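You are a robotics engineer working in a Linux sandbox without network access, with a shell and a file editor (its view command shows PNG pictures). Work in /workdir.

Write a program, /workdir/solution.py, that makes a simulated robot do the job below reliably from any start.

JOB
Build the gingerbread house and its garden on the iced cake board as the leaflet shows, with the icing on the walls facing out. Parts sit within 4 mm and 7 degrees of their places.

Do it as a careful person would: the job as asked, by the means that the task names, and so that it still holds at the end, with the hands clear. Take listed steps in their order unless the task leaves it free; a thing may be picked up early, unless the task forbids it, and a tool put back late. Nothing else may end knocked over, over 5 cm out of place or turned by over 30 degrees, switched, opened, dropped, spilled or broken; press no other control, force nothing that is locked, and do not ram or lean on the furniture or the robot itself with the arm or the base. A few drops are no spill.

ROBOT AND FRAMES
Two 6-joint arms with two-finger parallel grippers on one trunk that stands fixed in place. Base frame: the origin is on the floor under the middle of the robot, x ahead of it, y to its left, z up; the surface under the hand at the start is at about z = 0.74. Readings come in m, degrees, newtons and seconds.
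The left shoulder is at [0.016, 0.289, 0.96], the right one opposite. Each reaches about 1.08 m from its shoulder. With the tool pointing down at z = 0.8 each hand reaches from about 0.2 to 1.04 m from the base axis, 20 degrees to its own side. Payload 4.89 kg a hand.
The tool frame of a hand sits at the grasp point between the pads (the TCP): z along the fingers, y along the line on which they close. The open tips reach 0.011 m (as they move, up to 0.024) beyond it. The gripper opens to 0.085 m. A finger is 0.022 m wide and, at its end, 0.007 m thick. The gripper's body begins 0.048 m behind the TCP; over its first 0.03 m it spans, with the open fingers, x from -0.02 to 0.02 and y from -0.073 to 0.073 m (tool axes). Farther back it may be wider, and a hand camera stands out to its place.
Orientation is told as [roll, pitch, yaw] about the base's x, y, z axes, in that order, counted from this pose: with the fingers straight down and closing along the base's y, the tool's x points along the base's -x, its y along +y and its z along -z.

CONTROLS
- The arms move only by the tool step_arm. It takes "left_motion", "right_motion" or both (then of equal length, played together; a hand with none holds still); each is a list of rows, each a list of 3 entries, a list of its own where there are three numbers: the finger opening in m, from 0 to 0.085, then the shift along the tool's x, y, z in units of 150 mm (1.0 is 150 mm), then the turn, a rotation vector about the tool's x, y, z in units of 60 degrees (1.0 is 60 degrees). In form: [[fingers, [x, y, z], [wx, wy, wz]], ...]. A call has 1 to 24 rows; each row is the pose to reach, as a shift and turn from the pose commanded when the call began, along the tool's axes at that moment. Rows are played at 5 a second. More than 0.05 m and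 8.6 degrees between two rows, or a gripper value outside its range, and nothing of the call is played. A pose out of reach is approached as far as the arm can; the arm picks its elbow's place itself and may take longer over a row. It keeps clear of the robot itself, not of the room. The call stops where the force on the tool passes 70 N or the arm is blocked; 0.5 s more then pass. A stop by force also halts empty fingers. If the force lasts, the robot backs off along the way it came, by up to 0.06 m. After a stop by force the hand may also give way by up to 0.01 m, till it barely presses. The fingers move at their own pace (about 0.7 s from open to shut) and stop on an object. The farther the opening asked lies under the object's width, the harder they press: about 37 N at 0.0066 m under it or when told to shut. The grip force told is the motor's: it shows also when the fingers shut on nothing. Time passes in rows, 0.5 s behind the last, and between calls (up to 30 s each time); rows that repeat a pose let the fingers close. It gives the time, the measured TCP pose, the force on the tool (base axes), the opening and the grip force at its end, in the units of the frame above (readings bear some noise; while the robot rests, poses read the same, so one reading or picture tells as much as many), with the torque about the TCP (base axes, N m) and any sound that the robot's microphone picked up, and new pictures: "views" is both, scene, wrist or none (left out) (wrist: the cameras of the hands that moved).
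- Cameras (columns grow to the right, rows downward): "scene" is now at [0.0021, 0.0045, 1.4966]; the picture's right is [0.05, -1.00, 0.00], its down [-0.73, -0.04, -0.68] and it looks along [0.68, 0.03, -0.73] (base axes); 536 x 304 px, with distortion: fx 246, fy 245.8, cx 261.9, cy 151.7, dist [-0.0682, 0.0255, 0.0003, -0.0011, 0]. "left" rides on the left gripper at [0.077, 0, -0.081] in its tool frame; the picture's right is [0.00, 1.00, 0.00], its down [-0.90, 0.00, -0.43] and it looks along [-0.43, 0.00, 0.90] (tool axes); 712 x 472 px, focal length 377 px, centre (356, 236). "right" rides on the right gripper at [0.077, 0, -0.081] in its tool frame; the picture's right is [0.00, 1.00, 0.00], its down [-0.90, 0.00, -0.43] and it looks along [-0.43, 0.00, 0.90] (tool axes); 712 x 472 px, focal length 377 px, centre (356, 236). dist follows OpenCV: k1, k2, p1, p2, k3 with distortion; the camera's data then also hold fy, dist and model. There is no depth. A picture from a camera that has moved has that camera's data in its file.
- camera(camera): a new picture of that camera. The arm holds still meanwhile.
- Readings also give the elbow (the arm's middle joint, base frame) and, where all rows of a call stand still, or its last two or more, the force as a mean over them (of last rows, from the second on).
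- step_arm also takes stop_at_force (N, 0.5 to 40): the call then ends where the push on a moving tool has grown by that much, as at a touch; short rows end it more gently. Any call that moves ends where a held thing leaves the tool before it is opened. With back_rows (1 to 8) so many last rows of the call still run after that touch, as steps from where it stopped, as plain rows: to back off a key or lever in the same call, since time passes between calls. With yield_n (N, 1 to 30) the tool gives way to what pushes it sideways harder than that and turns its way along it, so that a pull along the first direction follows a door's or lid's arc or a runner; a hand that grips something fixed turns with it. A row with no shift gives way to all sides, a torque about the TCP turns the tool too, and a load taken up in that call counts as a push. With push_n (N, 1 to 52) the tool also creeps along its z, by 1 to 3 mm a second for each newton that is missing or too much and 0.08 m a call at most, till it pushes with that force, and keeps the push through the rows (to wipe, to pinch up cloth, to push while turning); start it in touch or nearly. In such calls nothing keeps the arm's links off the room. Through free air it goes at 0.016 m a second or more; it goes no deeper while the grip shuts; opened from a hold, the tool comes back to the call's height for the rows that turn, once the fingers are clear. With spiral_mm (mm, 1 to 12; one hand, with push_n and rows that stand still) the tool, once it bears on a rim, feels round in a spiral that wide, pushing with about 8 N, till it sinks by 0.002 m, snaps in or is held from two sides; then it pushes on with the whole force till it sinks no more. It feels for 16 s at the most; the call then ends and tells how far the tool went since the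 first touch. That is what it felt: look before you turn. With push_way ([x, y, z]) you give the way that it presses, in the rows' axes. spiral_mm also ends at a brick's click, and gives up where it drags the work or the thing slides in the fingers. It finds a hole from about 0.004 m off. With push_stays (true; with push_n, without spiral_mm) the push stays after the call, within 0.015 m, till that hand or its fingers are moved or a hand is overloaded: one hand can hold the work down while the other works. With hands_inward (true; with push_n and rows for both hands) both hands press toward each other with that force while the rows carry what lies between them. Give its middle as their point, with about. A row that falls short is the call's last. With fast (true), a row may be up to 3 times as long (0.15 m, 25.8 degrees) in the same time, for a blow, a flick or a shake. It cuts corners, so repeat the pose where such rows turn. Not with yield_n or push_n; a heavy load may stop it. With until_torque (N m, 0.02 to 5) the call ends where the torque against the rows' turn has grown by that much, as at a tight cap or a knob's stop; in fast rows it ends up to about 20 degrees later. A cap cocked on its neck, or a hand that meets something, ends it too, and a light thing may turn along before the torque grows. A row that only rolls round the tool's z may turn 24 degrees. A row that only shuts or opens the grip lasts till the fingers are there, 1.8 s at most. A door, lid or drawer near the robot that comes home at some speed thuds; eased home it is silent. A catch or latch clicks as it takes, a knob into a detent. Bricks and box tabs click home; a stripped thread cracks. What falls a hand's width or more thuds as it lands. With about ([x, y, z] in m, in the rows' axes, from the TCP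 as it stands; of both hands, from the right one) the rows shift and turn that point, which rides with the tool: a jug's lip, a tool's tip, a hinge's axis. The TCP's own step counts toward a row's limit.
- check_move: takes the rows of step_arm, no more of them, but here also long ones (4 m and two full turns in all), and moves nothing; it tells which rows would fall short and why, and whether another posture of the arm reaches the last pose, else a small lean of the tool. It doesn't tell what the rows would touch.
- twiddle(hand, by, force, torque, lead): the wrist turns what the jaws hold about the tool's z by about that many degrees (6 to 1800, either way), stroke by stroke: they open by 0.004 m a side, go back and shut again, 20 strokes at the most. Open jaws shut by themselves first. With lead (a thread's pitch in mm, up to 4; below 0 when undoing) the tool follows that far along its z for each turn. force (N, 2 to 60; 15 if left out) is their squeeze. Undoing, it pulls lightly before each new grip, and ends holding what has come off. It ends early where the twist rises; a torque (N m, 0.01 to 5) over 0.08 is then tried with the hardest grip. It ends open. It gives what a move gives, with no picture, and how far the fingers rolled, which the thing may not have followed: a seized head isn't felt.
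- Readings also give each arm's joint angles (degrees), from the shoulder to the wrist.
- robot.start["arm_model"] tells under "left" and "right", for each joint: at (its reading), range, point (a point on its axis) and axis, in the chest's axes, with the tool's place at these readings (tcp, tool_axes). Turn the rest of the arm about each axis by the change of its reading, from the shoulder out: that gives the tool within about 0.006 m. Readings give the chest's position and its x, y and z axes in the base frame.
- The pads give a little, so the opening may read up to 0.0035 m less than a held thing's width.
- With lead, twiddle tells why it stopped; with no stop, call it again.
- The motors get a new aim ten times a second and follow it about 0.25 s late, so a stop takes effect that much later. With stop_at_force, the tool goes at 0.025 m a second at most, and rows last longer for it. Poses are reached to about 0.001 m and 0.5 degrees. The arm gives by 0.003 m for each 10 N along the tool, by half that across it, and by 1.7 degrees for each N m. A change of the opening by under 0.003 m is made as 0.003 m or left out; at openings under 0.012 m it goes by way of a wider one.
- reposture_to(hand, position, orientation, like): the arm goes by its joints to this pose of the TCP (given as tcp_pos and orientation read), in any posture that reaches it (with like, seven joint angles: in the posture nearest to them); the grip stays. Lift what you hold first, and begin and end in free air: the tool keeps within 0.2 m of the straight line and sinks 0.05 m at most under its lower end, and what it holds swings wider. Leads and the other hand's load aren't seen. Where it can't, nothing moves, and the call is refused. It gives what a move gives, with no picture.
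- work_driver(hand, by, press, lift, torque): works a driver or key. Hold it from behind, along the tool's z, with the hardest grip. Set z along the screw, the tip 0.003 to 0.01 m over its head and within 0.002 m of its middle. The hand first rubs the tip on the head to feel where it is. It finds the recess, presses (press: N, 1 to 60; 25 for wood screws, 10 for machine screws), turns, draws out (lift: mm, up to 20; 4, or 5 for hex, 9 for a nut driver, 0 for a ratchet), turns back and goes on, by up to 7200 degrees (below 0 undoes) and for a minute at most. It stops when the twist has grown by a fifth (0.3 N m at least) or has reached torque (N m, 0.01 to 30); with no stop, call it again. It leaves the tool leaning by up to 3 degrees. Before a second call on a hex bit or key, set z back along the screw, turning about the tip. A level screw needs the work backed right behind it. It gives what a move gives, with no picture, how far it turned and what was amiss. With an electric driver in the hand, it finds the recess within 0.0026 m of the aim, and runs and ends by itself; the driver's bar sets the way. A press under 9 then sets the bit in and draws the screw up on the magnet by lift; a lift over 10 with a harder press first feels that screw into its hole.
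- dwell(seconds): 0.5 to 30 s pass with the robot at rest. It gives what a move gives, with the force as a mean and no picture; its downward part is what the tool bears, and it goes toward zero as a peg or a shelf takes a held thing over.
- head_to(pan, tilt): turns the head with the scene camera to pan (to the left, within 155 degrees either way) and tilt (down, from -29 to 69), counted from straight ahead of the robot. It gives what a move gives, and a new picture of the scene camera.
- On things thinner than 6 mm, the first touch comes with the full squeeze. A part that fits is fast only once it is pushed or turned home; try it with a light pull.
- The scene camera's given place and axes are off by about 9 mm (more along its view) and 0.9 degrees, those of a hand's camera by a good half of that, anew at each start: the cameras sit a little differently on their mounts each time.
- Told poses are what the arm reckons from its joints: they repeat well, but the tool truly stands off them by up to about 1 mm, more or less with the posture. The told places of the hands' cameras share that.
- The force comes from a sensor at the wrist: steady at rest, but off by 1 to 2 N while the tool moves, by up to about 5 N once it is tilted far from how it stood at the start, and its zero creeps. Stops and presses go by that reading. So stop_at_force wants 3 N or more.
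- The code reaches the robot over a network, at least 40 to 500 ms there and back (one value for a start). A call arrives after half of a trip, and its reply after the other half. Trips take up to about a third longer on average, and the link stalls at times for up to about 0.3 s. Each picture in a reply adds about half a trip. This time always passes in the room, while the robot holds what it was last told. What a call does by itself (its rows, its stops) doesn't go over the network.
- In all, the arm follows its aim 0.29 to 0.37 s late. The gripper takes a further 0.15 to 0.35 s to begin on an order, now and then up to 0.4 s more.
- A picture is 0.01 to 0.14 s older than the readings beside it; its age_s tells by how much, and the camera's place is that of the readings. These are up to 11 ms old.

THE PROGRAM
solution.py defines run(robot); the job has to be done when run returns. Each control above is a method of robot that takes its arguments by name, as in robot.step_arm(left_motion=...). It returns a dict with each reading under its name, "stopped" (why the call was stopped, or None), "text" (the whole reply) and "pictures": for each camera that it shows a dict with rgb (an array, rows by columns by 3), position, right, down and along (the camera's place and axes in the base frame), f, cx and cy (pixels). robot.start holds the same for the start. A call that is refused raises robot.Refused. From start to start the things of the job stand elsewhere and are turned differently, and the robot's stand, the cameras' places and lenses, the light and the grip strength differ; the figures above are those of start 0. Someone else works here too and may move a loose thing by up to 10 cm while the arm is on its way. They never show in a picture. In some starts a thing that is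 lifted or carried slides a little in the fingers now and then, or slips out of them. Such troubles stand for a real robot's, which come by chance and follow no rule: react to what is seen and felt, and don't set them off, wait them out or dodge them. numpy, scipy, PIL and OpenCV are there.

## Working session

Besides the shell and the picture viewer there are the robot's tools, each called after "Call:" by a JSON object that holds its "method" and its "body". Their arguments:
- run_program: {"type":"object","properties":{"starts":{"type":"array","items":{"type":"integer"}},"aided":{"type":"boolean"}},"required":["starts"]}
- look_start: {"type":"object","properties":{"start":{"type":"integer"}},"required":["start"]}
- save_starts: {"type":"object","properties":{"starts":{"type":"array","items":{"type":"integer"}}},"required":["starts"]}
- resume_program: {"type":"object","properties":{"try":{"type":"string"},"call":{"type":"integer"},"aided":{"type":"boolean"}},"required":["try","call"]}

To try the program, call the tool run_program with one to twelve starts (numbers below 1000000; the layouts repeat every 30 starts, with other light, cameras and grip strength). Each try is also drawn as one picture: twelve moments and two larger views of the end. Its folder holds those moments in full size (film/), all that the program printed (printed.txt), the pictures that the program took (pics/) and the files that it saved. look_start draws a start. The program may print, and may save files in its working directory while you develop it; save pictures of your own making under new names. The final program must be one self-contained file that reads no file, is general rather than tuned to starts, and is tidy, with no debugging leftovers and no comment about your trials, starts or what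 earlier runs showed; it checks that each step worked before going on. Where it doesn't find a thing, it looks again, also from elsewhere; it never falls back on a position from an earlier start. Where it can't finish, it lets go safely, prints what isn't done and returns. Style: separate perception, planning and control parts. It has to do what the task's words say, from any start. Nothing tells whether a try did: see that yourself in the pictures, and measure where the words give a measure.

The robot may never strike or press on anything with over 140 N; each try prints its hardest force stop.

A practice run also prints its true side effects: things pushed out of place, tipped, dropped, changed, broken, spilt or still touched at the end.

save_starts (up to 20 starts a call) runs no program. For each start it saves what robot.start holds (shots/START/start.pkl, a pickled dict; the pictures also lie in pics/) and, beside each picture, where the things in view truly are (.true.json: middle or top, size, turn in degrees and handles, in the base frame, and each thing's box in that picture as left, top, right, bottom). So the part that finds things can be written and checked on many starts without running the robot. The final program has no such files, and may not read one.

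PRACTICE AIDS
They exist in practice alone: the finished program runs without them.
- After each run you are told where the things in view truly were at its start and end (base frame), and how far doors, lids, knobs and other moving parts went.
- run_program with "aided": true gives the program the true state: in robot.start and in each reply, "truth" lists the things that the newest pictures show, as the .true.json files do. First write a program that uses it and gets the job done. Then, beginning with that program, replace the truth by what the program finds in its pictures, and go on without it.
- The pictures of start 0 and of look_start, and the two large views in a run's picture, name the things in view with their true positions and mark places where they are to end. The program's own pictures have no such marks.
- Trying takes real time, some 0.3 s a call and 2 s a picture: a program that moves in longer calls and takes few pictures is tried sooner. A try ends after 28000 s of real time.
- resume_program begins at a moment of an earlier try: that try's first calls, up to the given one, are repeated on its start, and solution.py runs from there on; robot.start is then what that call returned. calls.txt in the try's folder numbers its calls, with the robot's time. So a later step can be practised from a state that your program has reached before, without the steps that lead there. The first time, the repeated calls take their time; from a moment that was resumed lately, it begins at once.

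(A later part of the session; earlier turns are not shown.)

```bash
cd /workdir && cat src/30_vision* src/35_search* | head -c 29500
```

```text
# ======================================================================================
# Perception
# ======================================================================================

# How each material looks, from shade to shine: redness, yellowness and brightness.
SHADES = {
    WHITE: [(0.01, 0.04, 0.42), (-0.01, 0.06, 0.6), (0.01, 0.01, 0.7), (0, 0.01, 2)],
    BLACK: [(0.03, 0.04, 0), (0.01, 0.02, 0.26)],
    LAWN: [(-0.10, 0.28, 0.35), (-0.12, 0.25, 0.75), (-0.11, 0.23, 1.3)],
    STONE: [(0.20, 0.17, 0.3), (0.18, 0.12, 0.7), (0.10, 0.04, 1)],
    GINGER: [(0.27, 0.34, 0.2), (0.21, 0.22, 0.4), (0.20, 0.24, 1.2), (0.14, 0.13, 0.8)],
    CHOCOLATE: [(0.23, 0.16, 0.12), (0.13, 0.07, 0.42), (0.07, 0.03, 0.38), (0.07, 0.02, 0.62)],
    AMBER: [(0.15, 0.28, 0.4), (0.15, 0.30, 0.9), (0.14, 0.35, 1.5)],
    GREEN: [(-0.17, 0.27, 0.05), (-0.19, 0.15, 0.3), (-0.28, 0.25, 0.4), (-0.36, 0.30, 0.8),
            (-0.26, 0.21, 1.1)],
    RED: [(0.47, 0.34, 0.6), (0.38, 0.13, 1.4), (0.48, 0.05, 1.1), (0.40, 0.03, 0.6)],
    YELLOW: [(0.11, 0.43, 0.6), (0.09, 0.65, 1.2), (0.05, 0.50, 1.5)],
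}
LOOKS_LIKE = {STONE: (GINGER, CHOCOLATE, AMBER), GINGER: (AMBER,)}
SHADE_ORIGIN, SHADE_STEP, SHADE_CELLS = (-0.6, -0.3, 0), (0.01, 0.01, 0.05), (130, 120, 36)


@functools.lru_cache(maxsize=None)
def colour_tables():
    """For each material and each cell of the shades: how surely (0 to 255) it is of it."""
    weights = np.float32([1, 1, 0.15])
    cells = np.indices(SHADE_CELLS, np.float32).reshape(3, -1).T
    cells = (cells * np.float32(SHADE_STEP) + np.float32(SHADE_ORIGIN)) * weights
    distance = {}
    for colour, shades in SHADES.items():
        distance[colour], shades = np.float32(np.inf), np.float32(shades) * weights
        for a, b in zip(shades, shades[1:]):
            share = np.clip((cells - a) @ (b - a) / np.sum((b - a) ** 2), 0, 1)[:, None]
            distance[colour] = np.minimum(distance[colour],
                                          np.linalg.norm(cells - a - share * (b - a), axis=1))
    tables = {}
    for colour in SHADES:
        rivals = set(SHADES) - {colour, STONE, *LOOKS_LIKE.get(colour, ())}
        lead = np.min([distance[rival] for rival in rivals], axis=0) - distance[colour]
        tables[colour] = (255 * np.clip(0.5 + lead / 0.06, 0, 1)).astype(np.uint8)
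    return tables


def camera_pose(picture):
    axes = np.array([picture["right"], picture["down"], picture["along"]]).T
    return squared(pose(picture["position"], axes))


def neutral_colour(picture):
    """How the grey table looks to a camera."""
    pixels = np.asarray(picture["rgb"], float)[::4, ::4].reshape(-1, 3)
    grey = (np.ptp(pixels, axis=1) < 0.25 * pixels.max(1)) & (pixels.max(1) < 250)
    grey &= pixels.mean(1) > 0.55 * np.percentile(pixels.mean(1), 85)
    return np.median(pixels[grey], axis=0) if grey.sum() > 200 else np.full(3, 170.0)


class Camera:
    """A pinhole camera at a pose, with the hands that may hide things from it."""

    def __init__(self, picture, frame, hands=()):
        self.pose, self.hands = frame, list(hands)
        self.focal = picture["f"]
        self.centre = np.array([picture["cx"], picture["cy"]]) - 0.5
        self.size = np.array(np.shape(picture["rgb"])[1::-1])

    def project(self, points):
        local = apply(inverse(self.pose), points)
        return local[..., :2] / np.maximum(local[..., 2:], MM) * self.focal + self.centre

    def shows(self, pixels, margin=0):
        return np.all((pixels >= margin) & (pixels <= self.size - 1 - margin), axis=-1)

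    def rays(self, pixels):
        local = np.column_stack([(pixels - self.centre) / self.focal, np.ones(len(pixels))])
        return local @ self.pose[:3, :3].T

    def cast(self, bodies, pixels):
        """Which of the bodies (its index, else -1) and which colour each pixel should show."""
        depth = np.full(len(pixels), np.inf)
        owner, colour = np.full(len(pixels), -1), np.full(len(pixels), WHITE)
        rays, (u, v) = unit(self.rays(pixels)), np.ascontiguousarray(pixels.T)
        for index, body in enumerate([*bodies, *self.hands]):
            to_body = body.middle() - self.pose[:3, 3]
            if to_body @ to_body - np.max(rays @ to_body, initial=0) ** 2 > body.shape.radius ** 2:
                continue
            to_camera = inverse(self.pose) @ body.pose
            eye = inverse(to_camera)[:3, 3]
            for solid in body.shape.solids:
                local = apply(to_camera, solid.vertices)
                if local[:, 2].min() < 10 * MM:
                    continue
                flat = local[:, :2] / local[:, 2:] * self.focal + self.centre
                (u0, v0), (u1, v1) = flat.min(0), flat.max(0)
                near = np.flatnonzero((u > u0) & (u < u1) & (v > v0) & (v < v1))
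                if not len(near):
                    continue
                crossed = crossings(pixels[near], flat[solid.tail], flat[solid.head])
                height = np.sum((solid.anchor - eye) * solid.normal, axis=1)
                front = height < 0
                hit = (solid.borders[front] @ crossed.astype(np.float32)).astype(np.int8) & 1
                slant = np.minimum(solid.normal[front] @ body.pose[:3, :3].T @ rays[near].T, -1e-9)
                reach = np.where(hit, height[front, None] / slant, np.inf).min(0, initial=np.inf)
                closer = reach < np.minimum(depth[near], 3)
                near = near[closer]
                depth[near], owner[near], colour[near] = reach[closer], index, solid.colour
        return owner, colour

    def exposure(self, body, scene, chosen):
        """Where the chosen surface samples of a body show, and how many pixels each covers."""
        faces = body.shape.faces[chosen]
        to_eye = apply(inverse(body.pose), self.pose[:3, 3]) - faces[:, :3]
        area = faces[:, 6] * np.sum(unit(to_eye) * faces[:, 3:6], axis=1) / np.sum(to_eye ** 2, axis=1)
        pixels = self.project(apply(body.pose, faces[:, :3]))
        seen = (area > 0) & self.shows(pixels, 3)
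        owner, colour = self.cast(scene, pixels[seen])
        seen[seen] = (owner == scene.index(body)) & (colour == body.shape.face_colour[chosen][seen])
        return pixels, seen * area * self.focal ** 2


class View(Camera):
    """A camera with its picture, whose colours are told against the neutral one."""

    def __init__(self, picture, frame, neutral, hands=()):
        super().__init__(picture, frame, hands)
        rgb = (np.asarray(picture["rgb"]) / neutral).astype(np.float32)
        if picture.get("dist") is not None:
            lens = np.array([[self.focal, 0, self.centre[0]], [0, self.focal, self.centre[1]], Z])
            rgb = cv2.undistort(rgb, lens, np.array(picture["dist"], float))
        self.rgb = cv2.GaussianBlur(rgb, (0, 0), 0.7)
        r, g, b = cv2.split(self.rgb)
        shades = (r - g) / (r + g + 0.08), (g - b) / (g + b + 0.08), np.maximum(r, g)
        cells = [((value - origin) / step + 0.5).astype(int)
                 for value, origin, step in zip(shades, SHADE_ORIGIN, SHADE_STEP)]
        self.cells = np.ravel_multi_index(cells, SHADE_CELLS, mode="clip").astype(np.int32)
        self.masks = {}

    def mask(self, colour):
        """How much each pixel is of this colour, from 0 to 255."""
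        if colour not in self.masks:
            self.masks[colour] = colour_tables()[colour][self.cells]
        return self.masks[colour]

    def patches(self, colour):
        """The mask of a colour with lines of icing filled in."""
        if (colour, "filled") not in self.masks:
            disc = cv2.getStructuringElement(cv2.MORPH_ELLIPSE, (9, 9))
            self.masks[colour, "filled"] = cv2.morphologyEx(self.mask(colour), cv2.MORPH_CLOSE, disc)
        return self.masks[colour, "filled"]

    def islands(self, colour):
        """The patches of a colour but for those that, like a floor, run out of the picture."""
        if (colour, "islands") not in self.masks:
            patches = self.patches(colour)
            labels = cv2.connectedComponents((patches > 75).astype(np.uint8))[1]
            rim = np.concatenate([labels[0], labels[-1], labels[:, 0], labels[:, -1]])
            self.masks[colour, "islands"] = patches * ~np.isin(labels, rim)
        return self.masks[colour, "islands"]

    def unhidden(self):
        """The mask of where no hand stands in the picture."""
        result = np.full(self.rgb.shape[:2], 255, np.uint8)
        for hand in self.hands:
            for solid in hand.shape.solids:
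                points = apply(hand.pose, solid.vertices)
                if apply(inverse(self.pose), points)[:, 2].min() > 10 * MM:
                    hull = cv2.convexHull(np.round(self.project(points)).astype(np.int32))
                    cv2.fillConvexPoly(result, hull, 0)
        return cv2.erode(result, np.ones((7, 7), np.uint8))


def sample(image, pixels):
    """Bilinear values of an image at a grid of pixel positions; of a mask, from 0 to 1."""
    values = cv2.remap(image, pixels.astype(np.float32), None, cv2.INTER_LINEAR,
                       borderMode=cv2.BORDER_REPLICATE)
    return values / np.float32(255 if image.dtype == np.uint8 else 1)


class Outline:
    """The points at which a body should stand out from what lies behind it in a view."""

    def __init__(self, view, body, scene):
        self.view, self.body = view, body
        edges = body.shape.edges
        to_eye = apply(inverse(body.pose), view.pose[:3, 3]) - edges[:, :3]
        left, right = (np.sum(to_eye * edges[:, k:k + 3], axis=1) > 0 for k in (6, 9))
        pixels = view.project(apply(body.pose, edges[:, :3]))
        keep = (left != right) & view.shows(pixels, 4) & (body.shape.edge_colour != BLACK)
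        edges, pixels, colour = edges[keep], pixels[keep], body.shape.edge_colour[keep]
        forward = edges[:, 3:6] * np.where(left[keep], MM, -MM)[:, None]
        along = view.project(apply(body.pose, edges[:, :3] + forward)) - pixels
        outward = unit(along)[:, ::-1] * (-1, 1)
        probes = pixels + np.array([-2.5, -0.3, 0.3, 2.5])[:, None, None] * outward
        owner, seen = (a.reshape(4, -1) for a in view.cast(scene, probes.reshape(-1, 2)))
        keep = ((owner[1] == scene.index(body)) & np.all(seen[:2] == colour, axis=0)
                & np.all((seen[2:] != colour) & (seen[2:] != BLACK), axis=0))
        rounded = edges[:, :3] - body.shape.bevel * unit(edges[:, 6:9] + edges[:, 9:12])
        self.points, self.outward, self.colour = rounded[keep], outward[keep], colour[keep]
        self.weight = np.minimum(1, edges[keep, 12] * np.linalg.norm(along[keep], axis=1) * 0.7)
        self.found = np.zeros(len(self.points), bool)
        self.target = pixels[keep]

    def pixels(self):
        return self.view.project(apply(self.body.pose, self.points))

    def match(self, reach):
        """Looks for the colour step within so many pixels across each point."""
        if not len(self.points):
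            return
        steps = np.arange(-reach - 4, reach + 4.25, 0.5)
        pixels = self.pixels()
        line = pixels[:, None] + steps[:, None] * self.outward[:, None]
        sideways = self.outward[:, None, ::-1] * (1, -1)
        rgb = sum(sample(self.view.rgb, line + k * sideways) for k in (-1, 0, 1)) / 3
        own = np.zeros(line.shape[:2], np.float32)
        for colour in np.unique(self.colour):
            own[self.colour == colour] = sample(self.view.mask(colour), line[self.colour == colour])
        own = ndimage.uniform_filter1d(own, 7, axis=1)
        dark = ndimage.uniform_filter1d(sample(self.view.mask(BLACK), line), 7, axis=1)
        slope = np.linalg.norm(rgb[:, 8:-6] - rgb[:, 6:-8], axis=2)
        before, here, after = slope[:, :-2], slope[:, 1:-1], slope[:, 2:]
        contrast = own[:, 3:-13] - own[:, 13:-3]
        valid = (here >= before) & (here > after) & (contrast > 0.3) & (dark[:, 13:-3] < 0.6)
        offsets = steps[8:-8]
        merit = valid * contrast * here / (here + 0.08) * np.exp(-0.5 * (offsets / reach) ** 2)
        best = np.arange(len(merit)), merit.argmax(1)
        bend = np.minimum(before[best] - 2 * here[best] + after[best], -1e-6)
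        offset = offsets[best[1]] + np.clip(0.25 * (before[best] - after[best]) / bend, -0.5, 0.5)
        self.found = merit[best] > 0.05
        self.target = pixels + offset[:, None] * self.outward

    def errors(self):
        return np.sum((self.target - self.pixels()) * self.outward, axis=1)

    def gradients(self):
        """The points in the base frame, and the pixels that each moves outward per metre."""
        points = apply(self.body.pose, self.points)
        local = apply(inverse(self.view.pose), points)
        inward = -np.sum(self.outward * local[:, :2], axis=1) / local[:, 2]
        gradient = np.column_stack([self.outward, inward]) * self.view.focal / local[:, 2:]
        return points, gradient @ self.view.pose[:3, :3].T


class Freedom:
    """Six unknowns of a fit. They move each group (frame, members) along that frame's axes."""

    def __init__(self, millimetres, degrees, *groups):
        self.spread = np.r_[np.ones(3) * millimetres * MM, np.radians(np.ones(3) * degrees)]
        self.groups = [(frame.copy(), members) for frame, members in groups]
        self.value = np.zeros(6)

    def columns(self, outline, points, gradient):
        result = np.zeros((len(points), 6))
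        for frame, members in self.groups:
            sign = (outline.body in members) - (outline.view in members)
            if sign:
                moment = np.cross(points - frame[:3, 3], gradient)
                result += sign * np.hstack([gradient @ frame[:3, :3], moment @ frame[:3, :3]])
        return result * self.spread

    def advance(self, step):
        self.value += step
        motion = step * self.spread
        for frame, members in self.groups:
            change = frame @ pose(motion[:3], spin(motion[3:])) @ inverse(frame)
            for member in members:
                member.pose = squared(change @ member.pose)


def own_freedom(thing, millimetres, degrees):
    return Freedom(millimetres, degrees, (thing.pose, [thing]))


def level_freedom(point, members, millimetres, degrees):
    """A freedom along the base's axes, turning about a point."""
    return Freedom(millimetres, degrees, (pose(point), members))


def fit(views, bodies, scene, freedoms, reaches=(10, 5, 3, 2)):
    """Moves bodies and cameras within their freedoms till the outlines lie on the pictures."""
    for reach in reaches:
        outlines = [Outline(view, body, scene) for view in views for body in bodies]
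        for outline in outlines:
            outline.match(reach)
        for scale in (0.6 * reach, 0.35 * reach, 0.25 * reach):
            normal = np.eye(6 * len(freedoms))
            pull = -np.concatenate([freedom.value for freedom in freedoms])
            for outline in outlines:
                if outline.found.any():
                    errors, (points, gradient) = outline.errors(), outline.gradients()
                    weight = outline.found * outline.weight / (1 + (errors / scale) ** 2) ** 2
                    rows = np.hstack([f.columns(outline, points, gradient) for f in freedoms])
                    weighted = rows.T * weight / max(1.0, 0.3 * reach) ** 2
                    normal += weighted @ rows
                    pull += weighted @ errors
            for freedom, step in zip(freedoms, np.linalg.solve(normal, pull).reshape(-1, 6)):
                freedom.advance(step)


def agreement(views, body, scene):
    """The share of a body's expected outline that the pictures bear out."""
    good, total = 0.0, 3.0
    for view in views:
        outline = Outline(view, body, scene)
        outline.match(3)
        good += outline.weight @ (outline.found & (np.abs(outline.errors()) < 1.5))
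        total += outline.weight.sum()
    return good / total


def spread_out(body, count):
    """Indices of about so many of a body's surface samples."""
    total = len(body.shape.faces)
    return np.random.default_rng(0).permutation(total)[:count]


def coverage(views, body, scene):
    """The share of a body's surface in view that has the right colour."""
    good, total, chosen = 0.0, 1.0, spread_out(body, 240)
    colours = body.shape.face_colour[chosen]
    for view in views:
        pixels, area = view.exposure(body, scene, chosen)
        for colour in np.unique(colours):
            good += (area * (colours == colour)) @ sample(view.patches(colour), pixels[None])[0]
        total += area.sum()
    return good / total


@dataclass(eq=False)
class Part(Body):
    kind: Kind


def icing_match(views, part, scene):
    """From -1 to 1: how well the icing shows where it should, and only there. 0 if unseen."""
    x, _, z, _, side = (part.shape.faces[:, :5] / (MM, MM, MM, 1, 1)).T
    votes = []
    for face, (x0, x1), (z0, z1), iced in part.kind.icing:
        chosen = np.flatnonzero((side * face > 0.9) & (abs(x) > x0) & (abs(x) < x1)
                                & (z > z0) & (z < z1))
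        pale, total = 0.0, 1e-6
        for view in views:
            if face * unit(view.pose[:3, 3] - part.middle()) @ part.pose[:3, 1] > 0.25:
                pixels, area = view.exposure(part, scene, chosen)
                pale += area @ (1 - sample(view.mask(GINGER), pixels[None])[0])
                total += area.sum()
        votes.append(min(1, total / 200) * (1 if (pale / total > 0.12) == iced else -1))
    return sum(votes) / max(1, sum(map(abs, votes)))


class Carving:
    """Level layers of a patch of space, each telling where the views agree on a colour."""

    def __init__(self, views, centre, reach, step=2.5 * MM):
        self.views, self.step = views, step
        ticks = np.arange(-reach, reach, step)
        self.grid = np.stack(np.meshgrid(centre[0] + ticks, centre[1] + ticks, [0]), -1)[:, :, 0]
        self.layers = {}

    def layer(self, colour, height):
        key = colour, round(height / self.step)
        if key not in self.layers:
            ayes, noes = 1e-3, 0
            for view in self.views:
                pixels = view.project(self.grid + key[1] * self.step * Z)
                shown = view.shows(pixels) * sample(view.unhidden, pixels)
                ayes += shown * sample(view.islands(colour), pixels)
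                noes += shown * (1 - sample(view.patches(colour), pixels))
            support = np.minimum(1, ayes / min(len(self.views), 2.5)) ** 2
            self.layers[key] = (np.exp(-3.5 * noes / (ayes + noes)) * support).astype(np.float32)
        return self.layers[key]

    def kernels(self, points, slabs):
        """For each slab of a turned shape: its inside less a rim around it."""
        half = int(np.abs(points[:, :2]).max() / self.step) + 6
        cells = np.round(points[:, :2] / self.step).astype(int) + half
        insides, rims = [], []
        for slab in slabs:
            inside = np.zeros((2 * half + 1,) * 2, np.uint8)
            inside[cells[slab, 1], cells[slab, 0]] = 1
            inside = cv2.morphologyEx(inside, cv2.MORPH_CLOSE, np.ones((3, 3), np.uint8))
            inside = ndimage.binary_fill_holes(inside)
            distance = cv2.distanceTransform((~inside).astype(np.uint8), cv2.DIST_L2, 3)
            insides.append(inside)
            rims.append((distance > 1.9) & (distance < 4.5))
        insides, rims = np.array(insides, np.float32), np.array(rims, np.float32)
        return insides / insides.sum() - 0.6 * rims / rims.sum()

    def candidates(self, bodies, headings, count):
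        """The likeliest (score, level motion) for bodies that are given round the origin."""
        colour, points = bodies[0].shape.solids[0].colour, []
        for body in bodies:
            faces = body.shape.faces[body.shape.face_colour == colour]
            points.append(apply(body.pose, faces[:, :3] - 1.5 * MM * faces[:, 3:6]))
        points = np.vstack(points)
        low, high = points[:, 2].min(), points[:, 2].max()
        layers = int(np.clip((high - low) / (7 * MM), 1, 6))
        heights = np.linspace(low, high, 2 * layers + 1)[1::2]
        slabs = [np.abs(points[:, 2] - height) < 3.5 * MM for height in heights]
        best = np.full(self.grid.shape[:2], -1.0, np.float32)
        turned = np.zeros_like(best)
        for heading in headings:
            kernels = self.kernels(apply(turn(Z, heading), points), slabs)
            score = sum(cv2.filter2D(self.layer(colour, height), -1, kernel,
                                     borderType=cv2.BORDER_CONSTANT)
                        for height, kernel in zip(heights, kernels))
            turned[score > best] = heading
            best = np.maximum(best, score)
        found = []
        while len(found) < count and best.max() > 0.12:
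            cell = np.unravel_index(best.argmax(), best.shape)
            found.append((best[cell], pose(self.grid[cell]) @ turn(Z, float(turned[cell]))))
            best[np.linalg.norm(self.grid - self.grid[cell], axis=2) < 7 * self.step] = 0
        return found


def overlaps(body, others):
    """Whether a body would take up a good deal of the room that another one takes."""
    cloud = body.cloud()[::5]
    for other in others:
        if np.linalg.norm(body.middle() - other.middle()) < body.shape.radius + other.shape.radius:
            near = cKDTree(other.cloud()).query(cloud, distance_upper_bound=4 * MM)[0]
            if np.isfinite(near).mean() > 0.2:
                return True
    return False


def holder_of(part):
    """What holds a part on its tray, as a list of bodies."""
    return [Body(part.kind.holder, part.pose.copy())] if part.kind.holder else []


def merit(views, part, scene):
    """From 0 to about 1: how well the pictures bear out a part at its pose."""
    return (agreement(views, part, scene) * coverage(views, part, scene)
            * (1 + 0.3 * icing_match(views, part, scene)))


def try_pose(views, kind, frame, scene, in_holder):
    """Fits a part near a pose, either way round; gives its merit and the part."""
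    def fitted(start, reaches):
        part = Part(kind.shape, start, kind)
        tilt, rise = (1.5, 1) if in_holder else (8, 6)
        for stage in (reaches, (3, 2)):
            whole = scene + [part] + holder_of(part) * in_holder
            freedom = level_freedom(part.middle(), [part], (5, 5, rise), (tilt, tilt, 8))
            fit(views, [part], whole, [freedom], stage)
        return merit(views, part, whole), part

    results = [fitted(frame, (8, 5) if in_holder else (16, 12, 8, 5))]
    if 180 not in kind.turns and results[0][0] > 0.2:
        pivots = [pose()] + [pose(kind.shape.middle)] * int(abs(kind.shape.middle[1]) > 2 * MM)
        results += [fitted(results[0][1].pose @ pivot @ turn(Z, 180) @ inverse(pivot), ())
                    for pivot in pivots]
    return max(results, key=lambda result: result[0])


def find_rack(carvings, slots, table_z):
    """The parts that stand in a rack with these slots (kind, x, y), and the rack's holders."""
    def filled(frame):
        return [Part(kind.shape, frame @ shift(x, y, table_z / MM + kind.height), kind)
                for kind, x, y in slots]

    candidates = [(score, frame, carving.views) for carving in carvings
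                  for score, frame in carving.candidates(filled(pose()), range(0, 360, 4), 2)]
    best = 0.35, [], []
    for _, frame, views in sorted(candidates, key=lambda candidate: -candidate[0]):
        for half_turn in (0, 180):
            parts = filled(frame @ turn(Z, half_turn))
            holders = [holder for part in parts for holder in holder_of(part)]
            scene = parts + holders
            fit(views, parts, scene, [level_freedom(frame[:3, 3], scene, (5, 5, 0.5), (0, 0, 4))])
            fit(views, parts, scene, [own_freedom(part, (1, 0.5, 0.3), 1) for part in parts], (3,))
            merits = np.array([merit(views, part, scene) for part in parts])
            if merits.mean() > best[0]:
                best = merits.mean(), list(itertools.compress(parts, merits > 0.35)), holders
            if best[0] > 0.62:
                return best[1:]
    return best[1:]


def find_parts(carvings, kind, count, scene, table_z):
    """Up to so many parts of a kind that are laid out in the carvings' patches."""
    parts = [body for body in scene if isinstance(body, Part)]
    headings = [0] if len(kind.turns) > 2 else range(0, 180, 6)
    rest = pose(Z * (table_z + kind.height * MM) - kind.shape.middle * (1, 1, 0))
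    candidates = [(score, frame @ rest, carving.views) for carving in carvings
                  for score, frame in carving.candidates([Body(kind.shape, rest)], headings, 24)]
    tried = []
    for _, frame, views in sorted(candidates, key=lambda candidate: -candidate[0]):
        sure = [part for score, part in tried if score > 0.68]
        if len(tried) > 11 or len(sure) >= count and len(tried) > count:
            break
        if not overlaps(Body(kind.shape, frame), parts + sure):
            tried.append(try_pose(views, kind, frame, scene, kind.holder is not None))
    found = []
    for score, part in sorted(tried, key=lambda pair: -pair[0]):
        if score > 0.45 and len(found) < count and not overlaps(part, parts + found):
            found.append(part)
    return found
```

```bash
cd /workdir && cat src/38_world* src/40_planning*
```

```text
class World:
    """What is known of the table: the board, the parts yet to use and those built in."""

    def __init__(self):
        self.kinds = make_kinds()
        self.places = make_places(self.kinds)
        self.board = Body(board_shape(), None)
        self.stock, self.holders, self.built = [], [], {}

    @property
    def table_z(self):
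        return self.board.pose[2, 3] - BOARD_HEIGHT * MM

    def site(self):
        return [self.board, *self.built.values()]

    def scene(self):
        return [*self.site(), *self.holders, *self.stock]

    def lacking(self, kind):
        wanted = sum(place.kind is kind and place not in self.built for place in self.places)
        return wanted - sum(part.kind is kind for part in self.stock)

    def seat(self, place):
        """Where a part has to go, given how the parts that carry it really stand."""
        planned = self.board.pose @ place.pose
        if not place.supports or not all(support in self.built for support in place.supports):
            return planned
        cloud, joints, moved = apply(planned, place.kind.shape.cloud), [], []
        for support in place.supports:
            actual = self.built[support].pose
            ideal = nearest_turn(support.kind, self.board.pose @ support.pose, actual)
            near = cKDTree(apply(ideal, support.kind.shape.cloud)).query(cloud)[0] < 4 * MM
            joints.append(cloud[near].mean(0) + 10 * MM * np.array([X, Y, -X, -Y]))
            moved.append(apply(actual @ inverse(ideal), joints[-1]))
        joints, moved = np.vstack(joints), np.vstack(moved)
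        a, b = joints - joints.mean(0), moved - moved.mean(0)
        twist = np.degrees(np.arctan2(np.cross(a, b)[:, 2].sum(), np.sum(a * b)))
        return pose(moved.mean(0)) @ turn(Z, twist) @ pose(-joints.mean(0)) @ planned

    def misfit(self, place, part):
        """How far (mm, degrees) a part is from its place on the board."""
        ideal = nearest_turn(part.kind, self.board.pose @ place.pose, part.pose)
        middle = pose(part.shape.middle)
        distance, angle = gap(ideal @ middle, part.pose @ middle)
        return distance / MM, angle


def nearest_turn(kind, target, actual):
    """Of the poses that are as good as the target for this kind, the nearest to the actual one."""
    if len(kind.turns) > 2:
        return pose(target[:3, 3], swing(actual[:3, 2], target[:3, 2]) @ actual[:3, :3])
    return min((target @ turn(Z, angle) for angle in kind.turns), key=lambda t: gap(t, actual)[1])


def board_candidate(views, shape, centre, reach, height):
    """Where the lawn seems to lie, but for a half turn; None if it doesn't show."""
    carving = Carving(views, centre, reach, 6 * MM)
    found = carving.candidates([Body(shape, pose(Z * height))], range(0, 180, 3), 1)
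    return found[0][1] @ pose(Z * height) if found and found[0][0] > 0.3 else None


def between_pads(hold, grip):
    """A part's pose in the tool frame, once the pads have squared it up and centred it."""
    pad = shift(z=tip_reach(grip.width) - 10)
    error = inverse(pad) @ hold @ grip.frame @ pad
    error = pose(error[:3, 3] * (1, 0, 1), spin(turn_vector(error[:3, :3]) * Y))
    return pad @ error @ inverse(grip.frame @ pad)


def hold_freedom(tool, width, part, scale):
    """How a held part can slide and turn between the pads."""
    pad, roll = tool @ shift(z=tip_reach(width) - 10), 4 if width > 16.5 else 0.5
    return Freedom(scale * np.array([3, 0.6, 3]), scale * np.array([0.8, 3, roll]), (pad, [part]))


def find_in_hand(views, arm, scene):
    """Fits a held part, which may have slid in the fingers; gives how well it then matches."""
    part, pad = arm.load, arm.pose @ shift(z=tip_reach(arm.width) - 10)
    known = part.pose

    def fitted(slide, pitch, scale, reaches, bonus=0.0):
        part.pose = pad @ shift(z=slide) @ turn(Y, pitch) @ inverse(pad) @ known
        fit(views, [part], scene, [hold_freedom(arm.pose, arm.width, part, scale)], reaches)
        return agreement(views, part, scene) * coverage(views, part, scene) + bonus, part.pose

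    results = [fitted(0, 0, 0.25, (4, 2), bonus=0.06)]
    for slide, pitch in ((0, 0), (5, 0), (-5, 0), (10, 0), (3, 9), (3, -9), (8, 18), (8, -18)):
        results.append(fitted(slide, pitch, 1, (10, 6, 4, 2)))
        if max(score for score, _ in results) > 0.65:
            break
    score, part.pose = max(results, key=lambda result: result[0])
    return score
# ======================================================================================
# Planning
# ======================================================================================

ROLL_LIMIT = 166        # degrees that the wrist may roll either way
AMPLE = 40              # clearances are counted in millimetres, and only up to this
HOVER = 12              # a carried part first stops so far short of meeting anything


class Kinematics:
    """The reach and the bulk of one arm, elbow up."""

    def __init__(self, model, chest):
        points = apply(chest, np.array(model["point"]))
        axes = np.array(model["axis"]) @ chest[:3, :3].T
        wrist = points[5] + axes[5] * ((points[6] - points[5]) @ axes[5])
        self.base = points[0]
        joints = np.array([points[1], points[3], points[4], wrist]) - self.base
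        self.offsets = joints @ axes[1]
        in_plane = joints - np.outer(self.offsets, axes[1])
        self.upper, self.fore, self.wrist = np.linalg.norm(np.diff(in_plane, axis=0), axis=1)
        self.hand = np.linalg.norm(apply(chest, np.array(model["tcp"])) - wrist)

    def posture(self, position, direction):
        """The wrist's middle, the normal of the arm's plane, and the wrist's forward axis."""
        wrist = position - self.hand * direction - self.base
        aside = np.arcsin(np.clip(self.offsets[3] / np.hypot(*wrist[:2]), -1, 1))
        normal = bearing(np.degrees(np.arctan2(wrist[1], wrist[0]) - aside) + 90)
        return wrist, normal, unit(np.cross(direction, normal))

    def roll(self, frame):
        forward = self.posture(frame[:3, 3], frame[:3, 2])[2]
        return np.degrees(np.arctan2(-forward @ frame[:3, 1], -forward @ frame[:3, 0]))

    def tool(self, position, direction, roll):
        """The tool's pose for a place, a direction of the fingers and a roll of the wrist."""
        forward = self.posture(position, direction)[2]
        axes = np.array([-forward, np.cross(forward, direction), direction]).T
        return pose(position, axes) @ turn(Z, -roll)

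    def forearm_end(self, frame):
        wrist, normal, forward = self.posture(frame[:3, 3], frame[:3, 2])
        return wrist - self.wrist * forward - self.offsets[3] * normal, normal

    def slack(self, frame):
        """How many millimetres farther the arm could stretch with its elbow still bent."""
        return (self.upper + self.fore - np.linalg.norm(self.forearm_end(frame)[0])) / MM - 6

    def reaches(self, frame):
        end, normal = self.forearm_end(frame)
        return (self.slack(frame) > 0 and np.linalg.norm(end) > 0.16
                and abs(frame[:3, 2] @ normal) < 0.93 and abs(self.roll(frame)) < ROLL_LIMIT + 6)

    def spheres(self, frame):
        """Centres and radii of spheres that fill the arm."""
        end, normal = self.forearm_end(frame)
        span = np.linalg.norm(end)
        along = (span ** 2 + self.upper ** 2 - self.fore ** 2) / (2 * span)
        out = np.sqrt(max(0, self.upper ** 2 - along ** 2))
        elbow = along * unit(end) + out * np.cross(unit(end), normal)
        inner, outer, _, last = np.outer(self.offsets, normal)
        wrist = frame[:3, 3] - self.hand * frame[:3, 2] - self.base
        links = [(inner, elbow + inner, 0.075, 6), (elbow + outer, end + outer, 0.055, 9),
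                 (end + outer, end + last, 0.06, 4), (end + last, wrist, 0.06, 3),
                 (wrist, wrist + 0.07 * frame[:3, 2], 0.05, 3)]
        centres = np.vstack([np.linspace(a, b, count) for a, b, _, count in links]) + self.base
        return centres, np.concatenate([[radius] * count for *_, radius, count in links])


def box_distance(points, opening):
    """The distance (mm) of each point, given in the tool frame, from the hand."""
    low, high = hand_boxes(opening)
    x, y, z = np.ascontiguousarray(points.T / MM, np.float32)
    squares = sum((values - np.clip(values, low[:, k, None], high[:, k, None])) ** 2
                  for k, values in enumerate((x, np.abs(y), z)))
    return np.sqrt(squares.min(0))


@dataclass
class Stance:
    """An arm at a pose, as something to keep clear of."""
    kinematics: Kinematics
    frame: np.ndarray
    opening: float

    def spheres(self):
        centres, radii = self.kinematics.spheres(self.frame)
        hand = apply(self.frame, hand_shape(self.opening).cloud)
        return np.vstack([centres, hand]), np.r_[radii, np.zeros(len(hand))]


class Room:
    """The free space for one arm: over the table, round the things on it, and not behind them."""

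    def __init__(self, world, kinematics, stances=(), without=(), headroom=TRAY_HEIGHT, extra=()):
        self.kinematics = kinematics
        self.floor = world.table_z + headroom * MM
        points = np.vstack([body.cloud() for body in [*world.scene(), *extra] if body not in without])
        self.points = points[points[:, 2] > world.table_z + TRAY_HEIGHT * MM]
        self.tree = cKDTree(self.points)
        spheres = [stance.spheres() for stance in stances] + [(np.zeros((1, 3)), [0])]
        self.centres, self.radii = (np.concatenate(column) for column in zip(*spheres))
        outline = np.vstack([body.cloud()[::7] for body in [world.board, *world.holders]])
        self.lanes = np.arange(-1, 1, 0.02)
        sideways = np.maximum(0, np.abs(self.lanes[:, None] - outline[:, 1]) - 0.08)
        self.back = np.max(outline[:, 0] - np.minimum(sideways, 0.04), axis=1) + 0.055
        self.back += np.maximum(0, np.abs(self.lanes - world.board.pose[1, 3]) - 0.33) * 2
        self.table_z = world.table_z

    def before_back(self, points):
        """How far (m) points are from the leaflet's space, which leans back behind the kit."""
        height = points[:, 2] - self.table_z
        ahead = np.interp(points[:, 1], self.lanes, self.back) + 0.3 * height - points[:, 0]
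        return np.maximum(ahead, height - 0.3)

    def clearance(self, frame, opening, load=None):
        """The least room (mm) round an arm at a pose; load is a cloud in the tool frame."""
        local = apply(inverse(frame), self.points)
        local = local[(local[:, 2] < 0.065) & (np.abs(local[:, 1]) < 0.115)
                      & (np.abs(local[:, 0] - 0.02) < 0.12)]
        centres, radii = self.kinematics.spheres(frame)
        corners = apply(frame, hand_shape(opening).corners)
        to_other = cdist(centres, self.centres) - self.radii
        beside = box_distance(apply(inverse(frame), self.centres), opening) * MM - self.radii
        gaps = [box_distance(local, opening) * MM, corners[:, 2] - self.floor,
                self.before_back(corners) + 0.01, self.before_back(centres) - radii + 0.01,
                self.tree.query(centres, distance_upper_bound=0.13)[0] - radii - 0.01,
                (centres[:, 2] - radii)[3:] - self.floor - 0.01,
                to_other.min(1) - radii - 0.02, beside - 0.02]
        if load is not None:
            load = apply(frame, load)
            to_other = cdist(load[::6], self.centres) - self.radii
            gaps += [self.tree.query(load, distance_upper_bound=AMPLE * MM)[0],
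                     load[:, 2] - self.floor, self.before_back(load) + 0.01, to_other - 0.01]
        return min(np.min(values, initial=AMPLE * MM) for values in gaps) / MM


def sweep(kinematics, start, end, step):
    """Poses along a straight line; the wrist rolls the way that stays within its limits."""
    rolls = kinematics.roll(start), kinematics.roll(end)

    def at(share):
        place, direction = (start[:3, k] + share * (end[:3, k] - start[:3, k]) for k in (3, 2))
        return kinematics.tool(place, unit(direction), rolls[0] + share * (rolls[1] - rolls[0]))

    probes = [at(share) for share in np.linspace(0, 1, 9)]
    distance, angle = np.max([gap(a, b) for a, b in zip(probes, probes[1:])], axis=0) * 8
    count = int(max(distance / (step * MM), angle / (step * 0.17))) + 1
    return [at((k + 1) / count) for k in range(count)]


def route(room, start, goal, openings, load=None):
    """The corners of the lowest free way from start to goal, or None."""
    kinematics = room.kinematics
    ends = [(frame[:2, 3], room.clearance(frame, opening, load))
            for frame, opening in zip((start, goal), openings)]

    def free(a, b, opening):
        frames = sweep(kinematics, a, b, 22)
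        for frame in frames[1::2] + frames[::2]:
            wanted = min(18, *(min(3, 0.7 * room_there - 1) + 250 * np.linalg.norm(frame[:2, 3] - place)
                               for place, room_there in ends))
            if not kinematics.reaches(frame) or room.clearance(frame, opening, load) < wanted:
                return False
        return True

    def above(frame, height):
        frame = pose(Z * max(0, height - frame[2, 3])) @ frame
        inward = unit((kinematics.base - frame[:3, 3]) * (1, 1, 0))
        return pose(inward * 1.3 * MM * max(0, 4 - kinematics.slack(frame))) @ frame

    lowest = min(start[2, 3], goal[2, 3])
    highest = max(start[2, 3], goal[2, 3], room.floor + 0.2)
    for inward in (0, 0.1, 0.2):
        for height in np.arange(lowest, highest + 0.13, 0.025):
            up, over = above(start, height), above(goal, height)
            across = sweep(kinematics, up, over, 22)
            middle = [pose(-inward * X) @ across[len(across) // 2]] * (inward > 0)
            corners = [start, up, *middle, over, goal]
            widths = [max(openings)] * (len(corners) - 2) + [openings[1]]
            legs = [leg for leg in zip(corners, corners[1:], widths) if np.any(leg[0] != leg[1])]
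            if all(free(*leg) for leg in legs):
                return [leg[1] for leg in legs]
    return None


def load_cloud(shape, hold):
    """A held shape as a thin cloud in the tool frame."""
    return apply(hold, np.vstack([shape.corners, shape.cloud[thinned(shape.cloud, 7 * MM)]]))


def stand_off(part_shape, grip):
    """How far (mm) a hand backs off from a grip for its tips to be well clear of the part."""
    points = apply(inverse(grip.frame), part_shape.cloud) / MM
    return tip_reach(grip.width) - points[np.abs(points[:, 0]) < 25, 2].min() + 18


def wide(grip):
    """The opening with which the fingers come to a grip and leave it."""
    return min(FULLY_OPEN, grip.width + 14)


@dataclass
class Plan:
    arm: object
    part: Part
    grip: Grip
    place: Place
    turn: float     # which of the equal poses at the place the part is to take
    cost: float
    watched: bool = False


def pose_cost(room, frames, opening):
    """What speaks against an arm's taking these poses; infinite if it can't."""
    kinematics = room.kinematics
    if not all(kinematics.reaches(f) and abs(kinematics.roll(f)) < ROLL_LIMIT for f in frames):
        return np.inf
    clearance = min(room.clearance(frame, opening) for frame in frames)
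    slack = min(kinematics.slack(frame) for frame in frames)
    if clearance < 0.5 or slack < 6:
        return np.inf
    return 8 / clearance + 25 / slack + (kinematics.roll(frames[0]) / 150) ** 4


def choose_plan(world, arms, place, parts):
    """The arm, part and grip that suit both the picking up and the putting in; or None."""
    best, seat, kind = None, world.seat(place), place.kind
    for arm, part in itertools.product(arms, parts):
        room = Room(world, arm.kinematics, without=[part])
        detour = (6 * np.linalg.norm((part.middle() - arm.kinematics.base) * (0.3, 1, 0))
                  + 6 * np.linalg.norm(part.middle() - seat[:3, 3]))
        for grip in sorted(kind.grips, key=lambda grip: grip.cost):
            bound = (best.cost if best else np.inf) - detour - grip.cost
            if bound <= 0:
                break
            back, pick = shift(z=-stand_off(kind.shape, grip)), part.pose @ grip.frame
            picking = pose_cost(room, [pick, pick @ back, shift(z=40) @ pick], wide(grip))
            for angle in kind.turns if picking < bound else ():
                put, hover = (seat @ shift(z=height) @ turn(Z, angle) @ grip.frame
                              for height in (0, kind.entry + HOVER))
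                cost = picking + abs(arm.kinematics.roll(pick) - arm.kinematics.roll(put)) / 200
                if cost < bound:
                    cost += pose_cost(room, [put, put @ back, hover], wide(grip))
                if cost < bound:
                    best, bound = Plan(arm, part, grip, place, angle, cost + detour + grip.cost), cost
    return best


def looking_at(target, azimuth, elevation, distance):
    """The pose of a hand camera that looks along a bearing and down at a target."""
    cosine, sine, _ = bearing(elevation)
    along, right = cosine * bearing(azimuth) - sine * Z, bearing(azimuth + 90)
    return pose(target - distance * along, np.array([right, np.cross(along, right), along]).T)


def insight(camera, part, scene, freedom):
    """What a camera's view of a part would tell about the unknowns of a freedom."""
    outline = Outline(camera, part, [*scene, part])
    rows = freedom.columns(outline, *outline.gradients())
    return (rows.T * outline.weight) @ rows / 16


def doubt(part, freedom, information):
    """The mean square (mm) by which a part's corners would then still be in doubt."""
    arms = apply(inverse(freedom.groups[0][0]), part.corners())
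    rows = np.vstack([np.hstack([np.tile(axis, (len(arms), 1)), np.cross(arms, axis)])
                      for axis in (X, Y, Z)]) * freedom.spread / MM
    return np.sum(rows.T * np.linalg.solve(np.eye(6) + information, rows.T)) / len(arms)


def viewpoints(room, arm, scene, plan, part_poses):
    """Tool poses, the best first, from which an arm can watch the other one put a part in."""
    stages = []
    for frame in part_poses:
        part, tool = Body(plan.part.kind.shape, frame), frame @ plan.grip.frame
        hand = Body(hand_shape(round(plan.grip.width)), tool)
        freedom = hold_freedom(tool, plan.grip.width, part, 1)
        camera = Camera(plan.arm.lens, tool @ plan.arm.mount.pose, [hand])
        stages.append((part, hand, freedom, 0.3 * insight(camera, part, scene, freedom)))
    target = np.mean([part.middle() for part, *_ in stages], axis=0)

    def worth(frame):
        if not (room.kinematics.reaches(frame) and room.clearance(frame, FULLY_OPEN) > 20):
            return 0
        eye, own_hand = frame @ arm.mount.pose, Body(hand_shape(FULLY_OPEN), frame)
        left = sum(doubt(part, freedom, known
                         + insight(Camera(arm.lens, eye, [hand, own_hand]), part, scene, freedom))
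                   for part, hand, freedom, known in stages)
        aim, way = unit(target - eye[:3, 3]) @ eye[:3, 2], gap(frame, arm.pose)[0]
        return max(0, aim) ** 4 / np.sqrt(left) / (1 + 0.6 * way + 0.1 * (way > 0))

    options = [(worth(arm.pose), arm.pose)]
    for azimuth, elevation in itertools.product(range(-140, 141, 20), (22, 34, 48)):
        for distance in (0.22, 0.26, 0.31, 0.38):
            eye = looking_at(target, azimuth, elevation, distance)
            frame = eye @ inverse(arm.mount.pose)
            if arm.outward * (eye[1, 3] - target[1]) > -0.2:
                options.append((worth(frame), frame))
                if options[-1][0]:
                    break
    return [frame for score, frame in sorted(options, key=lambda option: -option[0]) if score]
```

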